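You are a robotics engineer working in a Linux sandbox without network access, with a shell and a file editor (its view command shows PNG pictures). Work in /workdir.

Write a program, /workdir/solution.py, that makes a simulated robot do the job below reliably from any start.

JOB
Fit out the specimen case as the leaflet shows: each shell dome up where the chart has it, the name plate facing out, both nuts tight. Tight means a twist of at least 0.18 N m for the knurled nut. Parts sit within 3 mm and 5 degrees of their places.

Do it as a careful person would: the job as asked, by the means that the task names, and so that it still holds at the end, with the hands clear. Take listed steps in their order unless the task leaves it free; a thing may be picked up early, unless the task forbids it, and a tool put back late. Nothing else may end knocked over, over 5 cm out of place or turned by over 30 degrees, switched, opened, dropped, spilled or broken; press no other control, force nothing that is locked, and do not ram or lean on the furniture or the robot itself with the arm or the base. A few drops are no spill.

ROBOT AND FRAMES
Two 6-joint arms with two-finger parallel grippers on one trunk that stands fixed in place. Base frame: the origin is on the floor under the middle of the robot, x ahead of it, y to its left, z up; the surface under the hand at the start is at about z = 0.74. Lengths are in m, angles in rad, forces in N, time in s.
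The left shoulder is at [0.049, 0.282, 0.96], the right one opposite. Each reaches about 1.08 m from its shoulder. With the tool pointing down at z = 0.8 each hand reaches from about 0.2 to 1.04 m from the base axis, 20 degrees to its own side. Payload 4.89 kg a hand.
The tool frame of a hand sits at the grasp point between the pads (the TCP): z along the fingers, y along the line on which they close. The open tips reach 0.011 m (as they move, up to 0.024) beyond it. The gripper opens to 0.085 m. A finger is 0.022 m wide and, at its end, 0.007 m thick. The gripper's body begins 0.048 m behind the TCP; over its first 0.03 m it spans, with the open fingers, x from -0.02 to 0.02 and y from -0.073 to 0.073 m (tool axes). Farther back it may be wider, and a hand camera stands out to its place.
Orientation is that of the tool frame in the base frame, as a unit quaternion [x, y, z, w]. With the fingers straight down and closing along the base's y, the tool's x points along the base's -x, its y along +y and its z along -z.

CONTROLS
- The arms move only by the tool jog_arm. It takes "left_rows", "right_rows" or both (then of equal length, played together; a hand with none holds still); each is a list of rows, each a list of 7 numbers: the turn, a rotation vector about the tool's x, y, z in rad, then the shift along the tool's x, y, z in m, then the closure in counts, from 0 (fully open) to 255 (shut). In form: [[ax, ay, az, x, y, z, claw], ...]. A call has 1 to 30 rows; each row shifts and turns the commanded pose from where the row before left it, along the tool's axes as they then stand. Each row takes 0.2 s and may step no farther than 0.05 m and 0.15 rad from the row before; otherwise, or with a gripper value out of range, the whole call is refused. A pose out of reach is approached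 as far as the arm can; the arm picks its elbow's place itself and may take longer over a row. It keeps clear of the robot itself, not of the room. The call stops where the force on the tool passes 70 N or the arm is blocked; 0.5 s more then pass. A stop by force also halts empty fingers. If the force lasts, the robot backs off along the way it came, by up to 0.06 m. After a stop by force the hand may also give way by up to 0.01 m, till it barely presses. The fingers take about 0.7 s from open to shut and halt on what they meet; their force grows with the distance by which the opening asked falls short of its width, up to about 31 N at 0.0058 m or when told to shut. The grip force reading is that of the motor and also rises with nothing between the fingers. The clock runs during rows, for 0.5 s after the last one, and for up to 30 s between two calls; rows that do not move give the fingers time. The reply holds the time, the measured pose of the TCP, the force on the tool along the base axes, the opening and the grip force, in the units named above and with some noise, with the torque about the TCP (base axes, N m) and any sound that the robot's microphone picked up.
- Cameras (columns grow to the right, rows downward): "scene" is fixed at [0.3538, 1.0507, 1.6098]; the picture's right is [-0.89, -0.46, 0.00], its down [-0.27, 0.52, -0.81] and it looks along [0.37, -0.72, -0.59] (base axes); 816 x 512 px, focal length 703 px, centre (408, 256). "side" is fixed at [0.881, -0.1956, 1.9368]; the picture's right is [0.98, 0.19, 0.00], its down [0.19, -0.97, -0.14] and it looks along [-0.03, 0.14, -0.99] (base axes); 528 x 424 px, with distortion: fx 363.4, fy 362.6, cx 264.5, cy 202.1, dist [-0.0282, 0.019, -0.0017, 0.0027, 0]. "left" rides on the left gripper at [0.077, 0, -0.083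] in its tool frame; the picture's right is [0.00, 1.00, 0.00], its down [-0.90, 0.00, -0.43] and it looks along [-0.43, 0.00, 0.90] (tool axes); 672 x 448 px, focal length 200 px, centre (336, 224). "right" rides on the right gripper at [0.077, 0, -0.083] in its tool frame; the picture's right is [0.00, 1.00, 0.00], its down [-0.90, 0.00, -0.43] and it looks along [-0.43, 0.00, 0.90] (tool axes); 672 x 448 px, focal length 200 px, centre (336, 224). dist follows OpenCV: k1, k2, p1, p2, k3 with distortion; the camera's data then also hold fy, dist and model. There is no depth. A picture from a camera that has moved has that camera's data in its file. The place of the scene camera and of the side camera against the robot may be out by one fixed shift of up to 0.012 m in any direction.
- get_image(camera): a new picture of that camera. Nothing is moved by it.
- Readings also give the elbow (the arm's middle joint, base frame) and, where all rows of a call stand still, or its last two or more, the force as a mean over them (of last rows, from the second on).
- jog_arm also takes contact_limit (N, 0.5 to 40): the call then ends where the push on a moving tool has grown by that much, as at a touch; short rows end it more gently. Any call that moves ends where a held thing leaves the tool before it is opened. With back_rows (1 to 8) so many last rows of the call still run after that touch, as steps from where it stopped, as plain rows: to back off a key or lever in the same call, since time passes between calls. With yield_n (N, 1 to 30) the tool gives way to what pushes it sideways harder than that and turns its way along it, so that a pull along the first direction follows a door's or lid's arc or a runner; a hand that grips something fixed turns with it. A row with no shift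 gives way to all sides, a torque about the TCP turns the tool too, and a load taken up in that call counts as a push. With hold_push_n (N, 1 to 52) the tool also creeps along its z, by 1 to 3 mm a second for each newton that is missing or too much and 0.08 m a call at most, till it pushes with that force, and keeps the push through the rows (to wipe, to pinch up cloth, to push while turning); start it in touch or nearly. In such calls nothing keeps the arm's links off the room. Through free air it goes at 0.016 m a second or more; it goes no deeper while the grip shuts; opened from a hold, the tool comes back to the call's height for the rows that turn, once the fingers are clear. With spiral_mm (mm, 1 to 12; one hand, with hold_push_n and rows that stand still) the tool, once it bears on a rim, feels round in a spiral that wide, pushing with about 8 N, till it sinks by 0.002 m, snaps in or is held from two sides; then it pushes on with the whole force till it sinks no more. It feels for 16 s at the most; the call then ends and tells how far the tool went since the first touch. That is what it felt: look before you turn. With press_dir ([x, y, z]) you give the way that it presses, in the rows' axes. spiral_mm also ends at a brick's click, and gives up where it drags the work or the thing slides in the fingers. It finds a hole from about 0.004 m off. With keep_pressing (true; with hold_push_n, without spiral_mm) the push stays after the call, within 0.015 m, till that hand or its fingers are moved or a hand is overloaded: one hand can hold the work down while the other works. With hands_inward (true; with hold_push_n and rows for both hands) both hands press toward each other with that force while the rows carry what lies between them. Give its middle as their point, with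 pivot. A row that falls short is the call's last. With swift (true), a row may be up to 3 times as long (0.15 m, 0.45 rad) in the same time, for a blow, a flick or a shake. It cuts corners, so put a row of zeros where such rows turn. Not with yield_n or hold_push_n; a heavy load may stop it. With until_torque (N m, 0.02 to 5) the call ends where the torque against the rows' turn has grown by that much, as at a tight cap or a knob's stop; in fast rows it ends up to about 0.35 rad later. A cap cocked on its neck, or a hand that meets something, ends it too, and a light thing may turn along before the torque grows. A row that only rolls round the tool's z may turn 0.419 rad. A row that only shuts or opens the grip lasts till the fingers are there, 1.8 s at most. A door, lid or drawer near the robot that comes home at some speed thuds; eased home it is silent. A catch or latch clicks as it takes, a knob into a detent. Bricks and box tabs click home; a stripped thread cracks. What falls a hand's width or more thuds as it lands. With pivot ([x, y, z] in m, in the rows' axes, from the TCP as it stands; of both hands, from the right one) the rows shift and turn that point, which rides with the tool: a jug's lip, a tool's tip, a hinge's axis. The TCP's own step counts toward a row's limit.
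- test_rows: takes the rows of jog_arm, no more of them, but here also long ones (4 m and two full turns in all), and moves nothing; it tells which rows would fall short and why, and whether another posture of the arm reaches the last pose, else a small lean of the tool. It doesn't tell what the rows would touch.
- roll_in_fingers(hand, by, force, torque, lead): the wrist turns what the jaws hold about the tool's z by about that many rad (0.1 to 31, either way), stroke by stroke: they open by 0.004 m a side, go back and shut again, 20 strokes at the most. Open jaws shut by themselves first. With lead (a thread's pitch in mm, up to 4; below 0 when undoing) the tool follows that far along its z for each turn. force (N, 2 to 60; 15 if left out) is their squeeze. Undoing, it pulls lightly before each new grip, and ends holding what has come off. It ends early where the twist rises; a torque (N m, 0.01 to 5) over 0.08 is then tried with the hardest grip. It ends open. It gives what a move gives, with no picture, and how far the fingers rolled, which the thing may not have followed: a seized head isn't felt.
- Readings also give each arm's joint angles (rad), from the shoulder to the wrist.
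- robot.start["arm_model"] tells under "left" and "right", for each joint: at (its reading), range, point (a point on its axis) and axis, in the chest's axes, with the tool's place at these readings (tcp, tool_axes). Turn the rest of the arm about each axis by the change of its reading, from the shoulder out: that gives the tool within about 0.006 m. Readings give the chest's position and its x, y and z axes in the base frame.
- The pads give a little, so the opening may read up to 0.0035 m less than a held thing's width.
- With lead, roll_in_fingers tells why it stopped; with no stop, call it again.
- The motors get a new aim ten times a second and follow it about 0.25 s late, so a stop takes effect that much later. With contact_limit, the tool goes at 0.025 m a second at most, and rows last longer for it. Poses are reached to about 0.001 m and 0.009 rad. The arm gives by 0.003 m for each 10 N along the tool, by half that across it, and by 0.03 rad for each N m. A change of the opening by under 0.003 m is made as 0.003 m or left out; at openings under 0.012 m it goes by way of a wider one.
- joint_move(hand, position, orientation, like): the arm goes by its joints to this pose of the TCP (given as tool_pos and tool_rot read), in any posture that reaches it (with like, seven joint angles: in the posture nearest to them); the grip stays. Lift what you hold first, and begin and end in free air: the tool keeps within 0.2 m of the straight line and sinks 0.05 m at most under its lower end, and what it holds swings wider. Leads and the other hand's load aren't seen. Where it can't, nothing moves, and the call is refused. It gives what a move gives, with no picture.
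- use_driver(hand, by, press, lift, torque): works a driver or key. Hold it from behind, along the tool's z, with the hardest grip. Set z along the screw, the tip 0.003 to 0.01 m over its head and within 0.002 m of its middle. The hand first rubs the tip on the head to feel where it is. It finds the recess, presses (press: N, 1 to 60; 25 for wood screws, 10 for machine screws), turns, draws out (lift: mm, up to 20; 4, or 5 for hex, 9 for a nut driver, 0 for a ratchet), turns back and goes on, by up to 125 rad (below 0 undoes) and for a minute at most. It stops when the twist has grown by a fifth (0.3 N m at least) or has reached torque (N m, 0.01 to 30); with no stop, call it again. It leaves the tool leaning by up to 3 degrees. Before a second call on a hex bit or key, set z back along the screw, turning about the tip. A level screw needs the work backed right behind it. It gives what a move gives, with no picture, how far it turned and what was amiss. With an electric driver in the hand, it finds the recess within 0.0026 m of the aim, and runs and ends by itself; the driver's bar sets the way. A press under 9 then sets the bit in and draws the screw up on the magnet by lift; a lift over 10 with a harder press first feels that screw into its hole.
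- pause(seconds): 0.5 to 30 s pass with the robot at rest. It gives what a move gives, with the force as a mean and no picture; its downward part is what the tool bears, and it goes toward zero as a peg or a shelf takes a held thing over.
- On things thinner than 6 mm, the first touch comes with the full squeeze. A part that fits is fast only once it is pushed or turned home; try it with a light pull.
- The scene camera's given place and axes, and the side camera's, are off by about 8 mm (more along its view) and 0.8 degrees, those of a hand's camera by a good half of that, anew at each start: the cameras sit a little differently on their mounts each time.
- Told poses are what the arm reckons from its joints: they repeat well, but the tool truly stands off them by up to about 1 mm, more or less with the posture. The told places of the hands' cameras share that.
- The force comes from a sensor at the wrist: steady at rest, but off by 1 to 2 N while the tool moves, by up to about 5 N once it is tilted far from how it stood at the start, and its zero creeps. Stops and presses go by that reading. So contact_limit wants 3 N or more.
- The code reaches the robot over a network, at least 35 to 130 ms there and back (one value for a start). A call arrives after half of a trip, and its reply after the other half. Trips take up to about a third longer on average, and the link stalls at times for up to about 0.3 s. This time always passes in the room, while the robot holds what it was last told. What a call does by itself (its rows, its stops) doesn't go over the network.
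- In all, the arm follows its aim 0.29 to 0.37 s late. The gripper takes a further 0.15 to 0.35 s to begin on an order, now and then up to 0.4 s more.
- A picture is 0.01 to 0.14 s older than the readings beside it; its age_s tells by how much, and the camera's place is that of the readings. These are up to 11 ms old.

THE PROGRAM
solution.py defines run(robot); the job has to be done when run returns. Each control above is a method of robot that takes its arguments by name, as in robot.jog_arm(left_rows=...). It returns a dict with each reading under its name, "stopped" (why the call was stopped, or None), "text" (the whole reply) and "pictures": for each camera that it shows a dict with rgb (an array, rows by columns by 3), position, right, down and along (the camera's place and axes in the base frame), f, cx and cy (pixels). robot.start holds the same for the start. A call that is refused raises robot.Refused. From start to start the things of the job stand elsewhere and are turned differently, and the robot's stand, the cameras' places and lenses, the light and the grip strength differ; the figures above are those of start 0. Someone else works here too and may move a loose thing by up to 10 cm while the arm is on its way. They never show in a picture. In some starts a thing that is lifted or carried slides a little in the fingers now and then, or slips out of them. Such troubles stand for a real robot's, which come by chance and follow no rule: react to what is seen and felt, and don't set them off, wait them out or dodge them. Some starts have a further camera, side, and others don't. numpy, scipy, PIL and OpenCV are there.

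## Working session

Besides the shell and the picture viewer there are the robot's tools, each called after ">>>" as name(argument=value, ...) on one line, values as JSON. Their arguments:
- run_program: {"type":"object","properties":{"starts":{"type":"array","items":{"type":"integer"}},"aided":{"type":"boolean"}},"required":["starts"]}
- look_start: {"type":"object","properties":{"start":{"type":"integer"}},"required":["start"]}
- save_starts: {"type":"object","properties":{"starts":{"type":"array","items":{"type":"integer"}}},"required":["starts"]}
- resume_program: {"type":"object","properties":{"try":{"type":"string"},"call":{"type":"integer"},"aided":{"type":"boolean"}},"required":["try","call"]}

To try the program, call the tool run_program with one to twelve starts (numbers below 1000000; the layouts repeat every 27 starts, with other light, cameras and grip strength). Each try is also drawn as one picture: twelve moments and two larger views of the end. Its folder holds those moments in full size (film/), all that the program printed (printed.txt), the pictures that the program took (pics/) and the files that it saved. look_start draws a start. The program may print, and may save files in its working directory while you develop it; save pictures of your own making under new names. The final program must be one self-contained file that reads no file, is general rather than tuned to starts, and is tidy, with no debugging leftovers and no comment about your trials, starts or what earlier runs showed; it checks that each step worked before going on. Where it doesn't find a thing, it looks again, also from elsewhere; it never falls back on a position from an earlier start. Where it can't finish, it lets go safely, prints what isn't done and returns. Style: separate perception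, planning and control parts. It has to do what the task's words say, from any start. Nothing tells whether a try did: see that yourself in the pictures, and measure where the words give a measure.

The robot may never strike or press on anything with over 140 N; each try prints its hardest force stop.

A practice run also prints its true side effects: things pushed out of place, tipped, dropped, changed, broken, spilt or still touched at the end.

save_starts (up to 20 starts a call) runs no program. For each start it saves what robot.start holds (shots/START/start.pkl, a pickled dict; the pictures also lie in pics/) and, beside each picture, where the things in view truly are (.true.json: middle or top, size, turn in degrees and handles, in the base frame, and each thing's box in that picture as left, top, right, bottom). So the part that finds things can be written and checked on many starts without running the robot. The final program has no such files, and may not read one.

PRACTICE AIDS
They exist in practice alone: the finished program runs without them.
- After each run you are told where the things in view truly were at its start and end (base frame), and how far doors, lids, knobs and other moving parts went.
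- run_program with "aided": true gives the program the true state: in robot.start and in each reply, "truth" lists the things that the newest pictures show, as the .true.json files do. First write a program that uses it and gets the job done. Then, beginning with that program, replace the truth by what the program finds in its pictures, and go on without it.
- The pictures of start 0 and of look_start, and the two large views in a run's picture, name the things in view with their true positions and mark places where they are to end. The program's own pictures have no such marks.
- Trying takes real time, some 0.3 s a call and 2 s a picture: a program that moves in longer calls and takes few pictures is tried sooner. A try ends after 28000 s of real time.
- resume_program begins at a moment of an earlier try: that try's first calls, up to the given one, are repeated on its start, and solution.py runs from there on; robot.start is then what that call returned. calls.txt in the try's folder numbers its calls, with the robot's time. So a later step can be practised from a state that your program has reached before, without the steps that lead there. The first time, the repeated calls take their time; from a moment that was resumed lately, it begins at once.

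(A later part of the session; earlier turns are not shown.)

```bash
cd /workdir/dev; ls; wc -l src/*
```

```text
an.py
ba.py
build.py
check.py
dc.py
dec.py
dr.py
e1.py
e2.py
e3.py
e4.py
e5.py
e6.py
e7.py
e8.py
ed.py
ef.py
ff.py
ff2.py
ff3.py
fl.py
fl2.py
fs.py
fx.py
fx2.py
fx3.py
fx4.py
fx5.py
fx6.py
fx7.py
g.py
gm.py
lg.sh
lib0.py
m_case.py
m_lid.py
mont.py
nv.py
nv2.py
off.py
p1.py
p2.py
p3.py
pa.py
rect.py
sdata.pkl
sdata.py
se.py
se2.py
se3.py
sh0.py
sh1.py
sh2.py
sh3.py
sh4.py
sh5.py
sh6.py
shells.pkl
shells2.pkl
slips.py
src
src_026
src_027
src_028
src_031
src_032
src_035
src_036
src_037
st.py
sv.py
t1.py
t10.py
t11.py
t12.py
t13.py
t2.py
t3.py
t4.py
t5.py
t6.py
t7.py
t8.py
t9.py
tilted.pkl
tr.py
true029.pkl
x1.py
x2.py
x3.py
x_drop.py
x_flip.py
x_sdrop.py
    87 src/a_base.py
   187 src/b_things.py
   401 src/c_see.py
   195 src/d_shells.py
    86 src/d_tumbled.py
   392 src/e_plan.py
   146 src/f_ctl.py
   825 src/g_job.py
    91 src/z_debug.py
  2410 total
```

```bash
cd /workdir/dev; cat src/a_base.py src/b_things.py
```

```text
"""Fits out the specimen case: dividers, shells, name plate, lid and nuts.

Parts of this file: geometry, the things of the job, perception, planning, control, the job.
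Lengths are in metres and poses are 4 x 4 matrices in the base frame unless said otherwise.
"""
from contextlib import suppress
from dataclasses import dataclass, field
from itertools import product
from operator import itemgetter

import cv2
import numpy as np
from scipy import ndimage
from scipy.optimize import linear_sum_assignment
from scipy.spatial.transform import Rotation

# ======================================================================================
# Geometry
# ======================================================================================

MM = 0.001
DEG = np.pi / 180
TABLE = 0.74
UP = np.array([0.0, 0.0, 1.0])


def turn(vector):
    return Rotation.from_rotvec(vector).as_matrix()


def turn_vector(rotation):
    return Rotation.from_matrix(rotation).as_rotvec()


def rigid(rotation=np.eye(3), position=(0, 0, 0)):
    pose = np.eye(4)
    pose[:3, :3], pose[:3, 3] = rotation, position
    return pose


def flat(x, y, yaw=0.0, z=0.0):
    """A level pose."""
    return rigid(turn(yaw * UP), (x, y, z))


def nudge(step):
    """The pose of a small step: three shifts, then three turns."""
    return rigid(turn(step[3:]), step[:3])


def inverse(pose):
    return rigid(pose[:3, :3].T, -pose[:3, :3].T @ pose[:3, 3])


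def apply(pose, points):
    return np.asarray(points) @ pose[:3, :3].T + pose[:3, 3]


def shifted(pose, shift):
    return rigid(pose[:3, :3], pose[:3, 3] + shift)


def raised(pose, height):
    return shifted(pose, height * UP)


def at_height(pose, z):
    return raised(pose, z - pose[2, 3])


def yaw_of(pose):
    return np.arctan2(pose[1, 0], pose[0, 0])


def tilt_of(pose):
    return np.arctan2(np.hypot(*pose[:2, 2]), pose[2, 2])


def wrap(angle, period=2 * np.pi):
    return (angle + period / 2) % period - period / 2


def distance(a, b):
    """The level distance between two poses."""
    return float(np.hypot(*(a[:2, 3] - b[:2, 3])))


# ======================================================================================
# The things of the job. Each has its frame in the middle of its underside, x along it.
# ======================================================================================


@dataclass(eq=False)
class Shape:
    """Sample points on the edges of a thing, and boxes that hide what is behind them."""
    points: np.ndarray
    tangents: np.ndarray
    boxes: np.ndarray


def line(start, end, spacing=5.0):
    start, end = np.array(start, float), np.array(end, float)
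    length = np.linalg.norm(end - start)
    count = max(2, round(length / spacing))
    share = (np.arange(count)[:, None] + 0.5) / count
    return start + share * (end - start), np.tile((end - start) / length, (count, 1))


def ring(centre, radius, count):
    angle = np.arange(count) * 2 * np.pi / count
    cos, sin = np.cos(angle), np.sin(angle)
    return np.array(centre) + radius * np.c_[cos, sin, 0 * cos], np.c_[-sin, cos, 0 * cos]


def shape_from_mm(edges, boxes=()):
    return Shape(np.vstack([e[0] for e in edges]) * MM, np.vstack([e[1] for e in edges]),
                 np.array(boxes, float).reshape(-1, 2, 3) * MM)


def case_shape():
    """The front, which bears the holder of the name plate, is at -y."""
    edges = []
    for s in (1, -1):
        edges += [line((-184, s * 79.5, 38), (184, s * 79.5, 38), 7),
                  line((s * 184, -79.5, 38), (s * 184, 79.5, 38), 6)]
        for z in (38, 8):
            edges += [line((x - 26, s * 68.5, z), (x + 26, s * 68.5, z), 8) for x in range(-130, 131, 65)]
            edges += [line((s * 160, y - 28, z), (s * 160, y + 28, z), 7) for y in (-35, 35)]
        for x in SHORT_SLOTS_MM:
            edges.append(line((x - 2, s * 73, 38), (x + 2, s * 73, 38)))
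            for side in (x - 3, x + 3):
                edges += [line((side, s * 69.5, 38), (side, s * 72, 38)),
                          line((side, s * 68.5, 35), (side, s * 68.5, 11), 8)]
        edges.append(line((s * 164.5, -2, 38), (s * 164.5, 2, 38)))
        for side in (-3, 3):
            edges += [line((s * 161, side, 38), (s * 163.5, side, 38)),
                      line((s * 160, side, 35), (s * 160, side, 11), 8)]
    walls = [((-184, 68.5, 0), (184, 79.5, 38)), ((-184, -79.5, 0), (184, -68.5, 38)),
             ((160, -79.5, 0), (184, 79.5, 38)), ((-184, -79.5, 0), (-160, 79.5, 38))]
    return shape_from_mm(edges, walls)


def lid_shape():
    edges = [ring((0, 0, 24.5), 11, 24)]
    for s in (1, -1):
        edges += [line((-181.5, s * y, 7.9), (181.5, s * y, 7.9), 8) for y in (67.5, 77.5)]
        edges += [line((x, s * 68.5, 7.9), (x, s * 76.5, 7.9), 2) for x in (-181.5, 181.5)]
        edges += [ring((s * 174, 0, 4.4), 7.8, 24), ring((s * 174, 0, 4.4), 3.5, 12)]
    rails = [((-181.5, 67.5, 0), (181.5, 77.5, 7.9)), ((-181.5, -77.5, 0), (181.5, -67.5, 7.9))]
    return shape_from_mm(edges, rails)


def strip_shape(length, thickness, height, notches=()):
    """A divider or the name plate, standing on its edge; its top face is what is looked for."""
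    half, side = length / 2, thickness / 2
    ends = [-half] + [x + d for x in notches for d in (-3, 3)] + [half]
    edges = [line((x, -side + 0.8, height), (x, side - 0.8, height), 0.6) for x in ends]
    edges += [line((x, -side + 0.8, 0), (x, side - 0.8, 0), 1.2) for x in (-half, half)]
    for start, end in zip(ends[::2], ends[1::2]):
        edges += [line((start + 1, y, height), (end - 1, y, height), 3) for y in (-side, side)]
    return shape_from_mm(edges, [((-half, -side, 0), (half, side, height))])


def nut_shape():
    return shape_from_mm([ring((0, 0, 15.5), 11.7, 32), ring((0, 0, 15.5), 3, 16)])


SHORT_SLOTS_MM = (-97.5, -32.5, 32.5, 97.5)
CASE, LID, NUT = case_shape(), lid_shape(), nut_shape()
LONG_DIVIDER = strip_shape(328, 5, 26, SHORT_SLOTS_MM)
SHORT_DIVIDER = strip_shape(145, 5, 26)
PLATE = strip_shape(60, 4, 28)

CELL_HALF = np.array([30, 33]) * MM
CASE_FLOOR, CASE_TOP, STUD_TOP = 8 * MM, 38 * MM, 54 * MM
GLASS_TOP, RACK_TOP, KNOB_MIDDLE = 4 * MM, 8 * MM, np.array([0, 0, 17 * MM])
DIVIDER_HEIGHT, PLATE_HEIGHT, NUT_HEIGHT = 26 * MM, 28 * MM, 15.5 * MM

# How the parts stand in their rack, whose x runs along the long divider. The plate's text faces its -y.
RACK_LONG = flat(0, 0, 0, 8 * MM)
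RACK_SHORTS = [flat(x * MM, -106 * MM, -90 * DEG, 8 * MM) for x in (-6.5, 35.5, 77.5, 119.5)]
RACK_PLATE = flat(-70.5 * MM, -105 * MM, -90 * DEG, 8 * MM)

# Where the parts belong, in the frame of the case.
SEAT_LONG = flat(0, 0, 0, CASE_FLOOR)
SEAT_SHORTS = [flat(x * MM, 0, 90 * DEG, CASE_FLOOR) for x in SHORT_SLOTS_MM]
SEAT_PLATE = flat(0, -82 * MM, 0, 8 * MM)
SEAT_LID = flat(0, 0, 0, CASE_TOP)
SEAT_NUTS = [flat(x * MM, 0, 0, CASE_TOP + 4.4 * MM) for x in (174, -174)]


def joined(*parts):
    """One shape made of shapes at poses that are square to each other."""
    return Shape(np.vstack([apply(pose, shape.points) for shape, pose in parts]),
                 np.vstack([shape.tangents @ pose[:3, :3].T for shape, pose in parts]),
                 np.vstack([np.sort(apply(pose, shape.boxes), axis=1) for shape, pose in parts]))


SHUT_CASE = joined((CASE, np.eye(4)), (LID, SEAT_LID), (LONG_DIVIDER, SEAT_LONG),
                   *((SHORT_DIVIDER, seat) for seat in SEAT_SHORTS))


@dataclass(frozen=True)
class Piece:
    """A small loose thing. Sizes in mm; the colour is lightness, redness and yellowness against the table."""
    name: str
    length: float
    width: float
    height: float
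    colour: tuple
    arms: int = 0

    @property
    def oblong(self):
        return self.length > 1.2 * self.width

    @property
    def bulk(self):
        return solid((-self.length / 2, self.length / 2, -self.length / 2, self.length / 2, self.height))

    def outline(self, scale=1.0, count=60):
        angle = np.arange(count) * 2 * np.pi / count
        swell = 0.82 + 0.20 * np.cos(self.arms * angle) if self.arms else 1.0
        return np.c_[self.length * np.cos(angle) * swell, self.width * np.sin(angle) * swell] * scale * MM / 2

    def dome(self):
        """Points all over a shell, whose outline shrinks toward the top."""
        return np.vstack([np.c_[self.outline(np.cos(angle), 30), np.full(30, self.height * MM * np.sin(angle))]
                          for angle in np.linspace(0, 85, 7) * DEG])


SHELLS = {shell.name: shell for shell in (
    Piece("fan scallop", 36, 36, 12, (0.2, 0.25, -0.09)),
    Piece("young paua", 48, 34, 14, (-0.55, -1.3, -0.92)),
    Piece("rock mussel", 50, 24, 14, (-0.82, -0.27, -0.84)),
    Piece("ribbed cockle", 33, 33, 16, (0.36, -0.05, -0.06)),
    Piece("sea urchin", 36, 36, 21, (-0.33, -0.27, 0.1)),
    Piece("spotted cowrie", 40, 27, 19, (-0.7, 0.21, 0.38)),
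    Piece("turban snail", 32, 32, 24, (-1.25, -0.06, -0.02)),
    Piece("violet snail", 31, 31, 21, (-0.42, 0.27, -0.64)),
    Piece("cushion star", 42, 42, 12, (-0.38, 0.42, 0.8), arms=5),
    Piece("wedge clam", 44, 29, 14, (0.0, -0.02, 0.62)))}

NUTS = [Piece(f"{which} nut", 26, 26, 15.5, (-0.3, 0.35, 1.2)) for which in ("first", "second")]

# The chart, as seen from the front of the case: back row, then front row.
CHART = (("fan scallop", "young paua", "rock mussel", "ribbed cockle", "sea urchin"),
         ("spotted cowrie", "turban snail", "violet snail", "cushion star", "wedge clam"))


def cell_seat(name):
    """Where a shell belongs in the case. As in the chart, the oblong ones lie along the case."""
    row = 0 if name in CHART[0] else 1
    return flat((CHART[row].index(name) - 2) * 65 * MM, (35.5 - 71 * row) * MM, 0, CASE_FLOOR)


def nearest_cell(pose):
    """The middle of the cell in which a pose lies; both are in the frame of the case."""
    return rigid(position=min(map(cell_seat, SHELLS), key=lambda seat: distance(seat, pose))[:3, 3])


def solid(*blocks):
    """The room that a thing takes up, as blocks (x0, x1, y0, y1, height) in mm."""
    boxes = [[(x0, y0, 0), (x1, y1, height)] for x0, x1, y0, y1, height in blocks]
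    return Shape(np.zeros((0, 3)), np.zeros((0, 3)), np.array(boxes) * MM)


CASE_BULK = solid((-184, 184, -82, 82, 38), (-34, 34, -87, -82, 34))
STUDS_BULK = solid((-187, -161, -13, 13, 54), (161, 187, -13, 13, 54))
LID_BULK = solid((-182, 182, -78, 78, 25))
LID_RELIEF = solid((-182, 182, -78, 78, 4), (-182, 182, -78, -67, 8), (-182, 182, 67, 78, 8),
                   (-11, 11, -11, 11, 25), (-182, -166, -8, 8, 20), (166, 182, -8, 8, 20))
RACK_BULK = solid((-100, 150, -180, 25, 8))
FINGER_BULK = solid((-11, 11, -7, 7, 60))
```

```bash
cd /workdir/dev; cat src/c_see.py
```

```text
# ======================================================================================
# Perception
# ======================================================================================

CAMERA_AXES = np.array([[0, 1, 0], [-0.9026, 0, -0.4304], [-0.4304, 0, 0.9026]]).T
CAMERA_MOUNT = rigid(Rotation.from_matrix(CAMERA_AXES).as_matrix(), (0.0769, 0, -0.0832))

FINGER_HALF_WIDTH = 11 * MM

# Standard deviations that tell a fit what may change: three shifts, then three turns.
ON_TABLE = np.array([0.02, 0.02, 0, 0, 0, 0.1])
MOUNT_ERROR = np.array([0.005, 0.005, 0.005, 0.012, 0.012, 0.012])


def tip_reach(gap):
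    """How far the fingertips stand beyond the TCP at an opening."""
    return np.interp(gap / MM, (0, 18, 28, 45, 65, 85), (23.7, 24.1, 23.3, 21.7, 17.4, 10.5)) * MM


class Camera:
    """A hand camera: its pose in the tool frame, which calibration corrects."""

    def __init__(self):
        self.mount = CAMERA_MOUNT.copy()


class View:
    """One picture of a hand camera, with the pose of the tool that took it."""

    def __init__(self, picture, camera, tcp, gap):
        axes = Rotation.from_matrix(np.array([picture[k] for k in ("right", "down", "along")]).T)
        self.tool = rigid(axes.as_matrix() @ CAMERA_MOUNT[:3, :3].T, tcp)
        self.camera = camera
        self.rgb = np.asarray(picture["rgb"], np.float32)
        self.focal, self.centre = picture["f"], np.array([picture["cx"], picture["cy"]])
        self.clear = self._clear_of_gripper(gap)

    @property
    def pose(self):
        return self.tool @ self.camera.mount

    def project(self, points, pose=None):
        local = apply(inverse(self.pose if pose is None else pose), points)
        return local[..., :2] / np.maximum(local[..., 2:], 1e-3) * self.focal + self.centre

    def sees(self, pixels):
        size = np.array(self.clear.shape[::-1]) - 1
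        column, row = np.moveaxis(np.clip(np.round(pixels), 0, size).astype(int), -1, 0)
        return self.clear[row, column]

    def sample(self, pixels, image=None):
        pixels = np.clip(pixels, -9, 9999).astype(np.float32)
        return cv2.remap(self.rgb if image is None else image, pixels[..., 0], pixels[..., 1],
                         cv2.INTER_CUBIC, borderMode=cv2.BORDER_REPLICATE)

    def _clear_of_gripper(self, gap):
        """The pixels that show the room, rather than the fingers, their links or the gripper's body."""
        inner, tip = gap / MM / 2, tip_reach(gap) / MM
        finger = [(x, inner + y, tip - z) for x in (-11, 11) for y, z in ((-1, 0), (9, 0), (15, 18), (15, 40), (-1, 40))]
        links = [(14, y, z) for y, z in ((inner, tip - 45), (inner + 28, tip - 45), (73, -63), (73, -90), (0, -90))]
        body = [(14, y, z) for y in (0, 40) for z in (-52, -90)]
        hidden = np.zeros(self.rgb.shape[:2], np.uint8)
        for corners, side in product((finger, links, body), (1, -1)):
            pixels = self.project(np.array(corners) * (MM, side * MM, MM), self.camera.mount)
            cv2.fillConvexPoly(hidden, cv2.convexHull(pixels.astype(np.int32)), 1)
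        clear = cv2.dilate(hidden, np.ones((9, 9))) == 0
        clear[:4], clear[-4:], clear[:, :4], clear[:, -4:] = False, False, False, False
        return clear

    def table_colour(self):
        """The commonest colour on the table, as logarithms."""
        grid = Grid((0.62, -0.62), (1.02, 0.62), 8 * MM)
        pixels = self.project(grid.points(TABLE))
        colours = np.log(np.maximum(self.sample(pixels)[self.sees(pixels)], 0) + 8)
        colour = np.median(colours, axis=0)
        for _ in range(3):
            tint = colours - colour
            off = np.ptp(tint, axis=1) + 0.3 * abs(tint.mean(axis=1))
            colour = np.median(colours[off <= np.quantile(off, 0.4)], axis=0)
        return colour


class Grid:
    """A level raster: rows run along y and columns along x."""

    def __init__(self, low, high, step):
        self.low, self.step = np.array(low, float), step
        self.xs, self.ys = (np.arange(a, b, step) for a, b in zip(low, high))

    @classmethod
    def around(cls, pose, half, step):
        return cls(pose[:2, 3] - half, pose[:2, 3] + half + step / 2, step)

    def points(self, z):
        x, y = np.meshgrid(self.xs, self.ys)
        return np.dstack([x, y, np.full_like(x, z)])

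    def place(self, row, column):
        return self.low + self.step * np.array([column, row])


def top_down(view, grid, z):
    """The picture laid on a level plane: colours as logarithms against the table's, and where it is valid."""
    pixels = view.project(grid.points(z))
    colours = np.log(np.maximum(view.sample(pixels), 0) + 8) - view.table_colour()
    return colours.astype(np.float32), view.sees(pixels)


def redness(colours):
    return colours[..., 0] - colours[..., 1]


def yellowness(colours):
    return (colours[..., 0] + colours[..., 1]) / 2 - colours[..., 2]


def edge_field(colours, valid):
    """Edges as complex numbers: twice their direction as the angle, and a strength that saturates."""
    smooth = cv2.GaussianBlur(colours, (0, 0), 0.7)
    slope = cv2.Sobel(smooth, -1, 1, 0) + 1j * cv2.Sobel(smooth, -1, 0, 1)
    doubled = -(slope ** 2).sum(axis=2)
    return doubled / (abs(doubled) + 0.25) * ndimage.binary_erosion(valid, iterations=2)


# ---- Finding things roughly: a pattern of edges and colour is slid over the top-down picture.


@dataclass
class Pattern:
    height: float
    edges: list
    tint: object
    tinted: list
    plain: list
    tint_weight: float = 0.5
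    emphasis: np.ndarray = field(default_factory=lambda: np.eye(3))


def box_points(x0, x1, y0, y1):
    x, y = np.meshgrid(np.arange(x0, x1 + 0.1, 2.0), np.arange(y0, y1 + 0.1, 2.0))
    return np.c_[x.ravel(), y.ravel()] * MM


def top_edges(shape, pose, height):
    points = apply(pose, shape.points)
    on_top = (abs(points[:, 2] - height) < 4 * MM) & (abs(shape.tangents[:, 2]) < 0.5)
    return np.c_[points[on_top, :2], (shape.tangents @ pose[:3, :3].T)[on_top, :2]]


CASE_PATTERN = Pattern(
    CASE_TOP, [top_edges(CASE, np.eye(4), CASE_TOP)], redness,
    [box_points(-182, 182, y, y + 8) for y in (-78, 70)] + [box_points(x, x + 20, -70, 70) for x in (-182, 162)],
    [box_points(-120, 120, -30, 30)])
LID_PATTERN = Pattern(
    8 * MM, [top_edges(LID, np.eye(4), 8 * MM)], redness,
    [box_points(-180, 180, y, y + 6) for y in (-75.5, 69.5)],
    [box_points(-180, 180, y, y + 4) for y in (-88, -61, 57, 84)]
    + [box_points(x, x + 20, y, y + 6) for x in (-206, 186) for y in (-75.5, 69.5)])
RACK_PATTERN = Pattern(
    34 * MM, [top_edges(LONG_DIVIDER, RACK_LONG, 34 * MM)]
    + [top_edges(SHORT_DIVIDER, pose, 34 * MM) for pose in RACK_SHORTS], yellowness,
    [box_points(-160, 160, -2, 2), box_points(-70, 110, -150, -20)],
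    [box_points(-170, -130, -170, -50), box_points(-100, 130, -240, -205)])


def stamp(points, weights, yaw, step):
    """Weighted points, turned by the yaw, as a kernel."""
    cells = points @ turn(yaw * UP)[:2, :2].T / step
    half = int(abs(cells).max()) + 3
    kernel = np.zeros((2 * half + 1, 2 * half + 1), np.float32)
    column, row = (np.round(cells).astype(int) + half).T
    np.add.at(kernel, (row, column), weights)
    return cv2.GaussianBlur(kernel, (0, 0), 0.8)


def slide_pattern(pattern, views, grid, yaws, blank=(), ground=TABLE):
    """The pose in which the pattern matches best, and how well (about 1 for a clear match)."""
    edges, tint, count = 0, 0, 1e-6
    for view in views:
        colours, valid = top_down(view, grid, ground + pattern.height)
        points = grid.points(ground + pattern.height).reshape(-1, 3)
        valid &= ~hidden_behind(points, view.pose[:3, 3], blank, -3 * MM).reshape(valid.shape)
        edges = edges + edge_field(colours @ pattern.emphasis.astype(np.float32), valid)
        tint = tint + np.clip(pattern.tint(colours) / 0.3, 0, 1) * valid
        count = count + valid
    layers = [(layer / count).astype(np.float32) for layer in (edges.real, edges.imag, tint)]
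    outline, tinted, plain = (np.vstack(part) for part in (pattern.edges, pattern.tinted, pattern.plain))
    patches = np.vstack([tinted, plain])
    signs = np.r_[np.full(len(tinted), 1 / len(tinted)), np.full(len(plain), -1 / len(plain))]
    best = (-np.inf, None)
    for yaw in yaws:
        doubled = 2 * (np.arctan2(outline[:, 3], outline[:, 2]) + yaw)
        kernels = [stamp(outline[:, :2], part(doubled) / len(outline), yaw, grid.step) for part in (np.cos, np.sin)]
        kernels.append(stamp(patches, pattern.tint_weight * signs, yaw, grid.step))
        score = sum(cv2.filter2D(layer, -1, kernel, borderType=cv2.BORDER_CONSTANT)
                    for layer, kernel in zip(layers, kernels))
        cell = np.unravel_index(score.argmax(), score.shape)
        if score[cell] > best[0]:
            best = (float(score[cell]), flat(*grid.place(*cell), yaw, ground))
    return best[1], best[0]


def find_pattern(pattern, views, yaw, blank=()):
    """Searches the whole table for a thing that is turned by about that yaw."""
    table = Grid((0.5, -0.8), (1.15, 0.6), 4 * MM)
    pose, _ = slide_pattern(pattern, views, table, yaw + np.arange(-36, 37, 2) * DEG, blank)
    near = Grid.around(pose, 0.27, 1.5 * MM)
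    return slide_pattern(pattern, views, near, yaw_of(pose) + np.arange(-2, 2.1, 0.5) * DEG, blank)


# ---- Finding things exactly: their edges are fitted to the edges in the pictures.


@dataclass(eq=False)
class Body:
    """A shape at a pose; `freedom` holds how far a fit may move it, in its own frame."""
    shape: Shape
    pose: np.ndarray
    freedom: np.ndarray = field(default_factory=lambda: np.zeros(6))
    support: float = 0.0
    seen: int = 0


def hidden_behind(points, eye, bodies, inset=0.4 * MM):
    hidden = np.zeros(len(points), bool)
    for body in bodies:
        local = apply(inverse(body.pose), points)
        ray = apply(inverse(body.pose), eye) - local + 1e-12
        for low, high in body.shape.boxes:
            first, second = (low + inset - local) / ray, (high - inset - local) / ray
            enter, leave = np.minimum(first, second).max(axis=1), np.maximum(first, second).min(axis=1)
            hidden |= (enter < leave) & (leave > 0) & (enter < 1)
    return hidden


def measure_edges(view, body, bodies, reach):
    """For each visible edge point: its index, the edge found across it, the normal and a weight."""
    points = apply(body.pose, body.shape.points)
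    pixels = view.project(points)
    along = view.project(points + body.shape.tangents @ body.pose[:3, :3].T * 1e-4) - pixels
    along /= np.linalg.norm(along, axis=1, keepdims=True) + 1e-12
    index = np.flatnonzero(view.sees(pixels) & ~hidden_behind(points, view.pose[:3, 3], bodies))
    if not len(index):
        return index, np.zeros((0, 2)), np.zeros((0, 2)), np.zeros(0)
    pixels, along = pixels[index], along[index]
    normal = np.c_[-along[:, 1], along[:, 0]]
    offsets = np.arange(-reach - 1, reach + 1.01, 0.25)
    profile = sum(view.sample(pixels[:, None] + offsets[:, None] * normal[:, None] + k * along[:, None])
                  for k in (-1, 0, 1)) / 3
    change = profile[:, 6:] - profile[:, :-6]
    strength, offsets = np.linalg.norm(change, axis=2), offsets[4:-4]
    before, middle, after = strength[:, :-2], strength[:, 1:-1], strength[:, 2:]
    merit = np.sqrt(middle) * (middle >= before) * (middle > after) * np.exp(-0.5 * (offsets / reach) ** 2)
    pick = (np.arange(len(index)), merit.argmax(axis=1))
    before, middle, after = before[pick], middle[pick], after[pick]
    offset = offsets[pick[1]] + 0.125 * (before - after) / np.minimum(before - 2 * middle + after, -1e-6)
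    weight = np.clip(middle / 50, 0, 1) * (middle > 8) * (merit[pick] > 0)
    brighter = np.where(change[:, 1:-1][pick].sum(axis=1) > 0, 1, -1)
    return index, pixels + np.clip(offset, -reach, reach)[:, None] * normal, normal * brighter[:, None], weight


def solve_robustly(misfit, weights, size, scale):
    """Gauss-Newton with a Cauchy loss; the unknowns are scaled so that each has a prior of 0 +- 1."""
    unknowns = np.zeros(size)
    for _ in range(2):
        errors = misfit(unknowns)
        slopes = np.column_stack([(misfit(unknowns + 1e-3 * unit) - errors) / 1e-3 for unit in np.eye(size)])
        step = np.zeros(size)
        for _ in range(8):
            trust = weights / (1 + ((errors + slopes @ step) / scale) ** 2) / 0.5 ** 2
            step = -np.linalg.solve(slopes.T * trust @ slopes + np.eye(size), slopes.T * trust @ errors + unknowns)
        unknowns = unknowns + step
    return unknowns


def fit(bodies, views, reaches=(4, 2.5, 1.5, 1.5), remount=False):
    """Moves the free bodies (and, with remount, the views' camera) until their edges match the pictures."""
    free = [body for body in bodies if body.freedom.any()]
    scales = np.concatenate([body.freedom for body in free] + [MOUNT_ERROR * remount, [0.2]])
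    used = np.flatnonzero(scales)

    def unpack(unknowns):
        steps = np.zeros(len(scales))
        steps[used] = unknowns * scales[used]
        poses = [body.pose @ nudge(steps[6 * k:6 * k + 6]) for k, body in enumerate(free)]
        return poses, nudge(steps[-7:-1]), steps[-1]

    for reach in reaches:
        found = [(k, view, *measure_edges(view, body, bodies, reach)) for k, body in enumerate(free) for view in views]

        def misfits(unknowns):
            poses, correction, bloom = unpack(unknowns)
            return [((view.project(apply(poses[k], free[k].shape.points[index]), view.pose @ correction) - edge)
                     * normal).sum(axis=1) + bloom for k, view, index, edge, normal, _ in found]

        weights = np.concatenate([entry[-1] for entry in found])
        unknowns = solve_robustly(lambda u: np.concatenate(misfits(u)), weights, len(used), reach / 4)
        errors = misfits(unknowns)
        poses, correction, _ = unpack(unknowns)
        for k, body in enumerate(free):
            matched = np.concatenate([(abs(error) < 0.7) & (entry[-1] > 0)
                                      for error, entry in zip(errors, found) if entry[0] == k])
            body.pose, body.seen, body.support = poses[k], len(matched), matched.sum() / max(len(matched), 1)
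        if remount:
            views[0].camera.mount = views[0].camera.mount @ correction


def stepped(poses, steps, centre=np.zeros(3)):
    """Poses after steps (three shifts, three turns), each made about that centre in the pose's own frame."""
    moves = np.tile(np.eye(4), (len(steps), 1, 1))
    moves[:, :3, :3] = Rotation.from_rotvec(steps[:, 3:]).as_matrix()
    moves[:, :3, 3] = centre + steps[:, :3] - moves[:, :3, :3] @ centre
    return poses @ moves


def edge_merits(shape, poses, view, edges, blur, power):
    """For each pose, how well the shape follows edges that are given as their directions to that power."""
    edges = cv2.GaussianBlur(np.dstack([edges.real, edges.imag]).astype(np.float32), (0, 0), blur)
    points, tangents, merits = shape.points.T.astype(np.float32), shape.tangents.T.astype(np.float32), []
    for local in np.array_split((inverse(view.pose) @ poses).astype(np.float32), len(poses) // 5000 + 1):
        x, y, z = np.moveaxis(local[:, :3, :3] @ points + local[:, :3, 3:], 1, 0)
        dx, dy, dz = np.moveaxis(local[:, :3, :3] @ tangents, 1, 0)
        found = view.sample(np.dstack([x / z, y / z]) * view.focal + view.centre, edges)
        along = dx * z - x * dz + 1j * (dy * z - y * dz)
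        merits.append(((found[..., 0] - 1j * found[..., 1]) * (along / (abs(along) + 1e-9)) ** power).real.mean(axis=1))
    return np.concatenate(merits)


def hunt(body, view, steps, centre):
    """Fits a body that may have slid: the likeliest of the steps, about that centre in its own frame, are tried."""
    poses, trials = stepped(body.pose, steps, centre), [Body(body.shape, body.pose, body.freedom)]
    merit = edge_merits(body.shape, poses, view, edge_field(np.log(view.rgb + 8), view.clear), 1.2, 2)
    pixels = view.project(body.shape.points @ poses[:, :3, :3].transpose(0, 2, 1) + poses[:, None, :3, 3])
    for _ in range(8):
        best = merit.argmax()
        trials.append(Body(body.shape, poses[best], body.freedom))
        merit[np.median(abs(pixels - pixels[best]).sum(axis=2), axis=1) < 2] = -np.inf
    for trial in trials:
        fit([trial], [view], (4, 2.5, 1.5, 1.5))
    best = max(trials, key=lambda trial: trial.support)
    body.pose, body.support, body.seen = best.pose, best.support, best.seen


def steps_within(spans, counts):
    """All steps on a raster: three shifts and three turns, each to either side by its span."""
    axes = [np.linspace(-span, span, count) if count > 1 else [0] for span, count in zip(spans, counts)]
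    return np.stack(np.meshgrid(*axes), axis=-1).reshape(-1, 6)


def end_shift(view, strip, start, limit):
    """How far along its length a strip lies from its pose, by where its top face, lit or shaded, should start."""
    top, step = strip.shape.boxes[0, 1, 2], 0.1 * MM
    along = np.arange(-limit - 30 * step, limit + 60 * step, step)
    points = np.stack([np.c_[start + along, np.full((len(along), 2), (y, top))] for y in (-MM, 0, MM)])
    colours = view.sample(view.project(apply(strip.pose, points))).mean(axis=0)
    for k in range(len(along) - 60, 30, -1):
        face, near = colours[k + 25:k + 55].mean(axis=0), colours[k - 10:k + 25]
        shade = np.clip(near @ face / (face @ face), 0.8, 1.1)
        foreign = np.linalg.norm(near - shade[:, None] * face, axis=1)
        if foreign[10] > 0.08 * np.linalg.norm(face):
            return along[k - 10 + np.flatnonzero(foreign > foreign.max() / 2)[-1]]
    return None


def case_in_one_view(view, rough):
    """The case as a camera that is not calibrated shows it, or None."""
    near, yaws = Grid.around(rough, 0.25, 2 * MM), yaw_of(rough) + np.arange(-3, 3.1, 1) * DEG
    best = None
    for lift in (0, -5, 5, -10, 10):
        pose, _ = slide_pattern(CASE_PATTERN, [view], near, yaws, ground=TABLE + lift * MM)
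        case = Body(CASE, pose, np.array([0.01, 0.01, 0.005, 0.015, 0.015, 0.03]))
        fit([case], [view], (5, 4, 3, 2, 1.5))
        if distance(case.pose, rough) < 0.05 and case.support > (best.support if best else 0.78):
            best = case
        if best and best.support > 0.85:
            break
    return best


def calibrate(views, rough):
    """Corrects the views' camera against the case, whose rough pose is given. Returns the fitted case."""
    camera, case, targets = views[0].camera, Body(CASE, rough, ON_TABLE), {}

    def misfit(unknowns):
        pose, mount = rough @ nudge(unknowns[:6] * ON_TABLE), CAMERA_MOUNT @ nudge(unknowns[6:] * MOUNT_ERROR)
        return np.concatenate([(view.project(apply(pose, points), view.tool @ mount) - pixels).ravel()
                               for view, (points, pixels) in targets.items()])

    for view in views + views:
        alone = view not in targets and case_in_one_view(view, case.pose)
        if alone:
            pixels = view.project(apply(alone.pose, CASE.points))
            targets[view] = CASE.points[view.sees(pixels)], pixels[view.sees(pixels)]
            unknowns = solve_robustly(misfit, 0.01, 12, 3.0)
            case.pose = rough @ nudge(unknowns[:6] * ON_TABLE)
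            camera.mount = CAMERA_MOUNT @ nudge(unknowns[6:] * MOUNT_ERROR)
    if targets:
        fit([case], views, (3, 2, 1.5, 1.5), remount=True)
    return case
```

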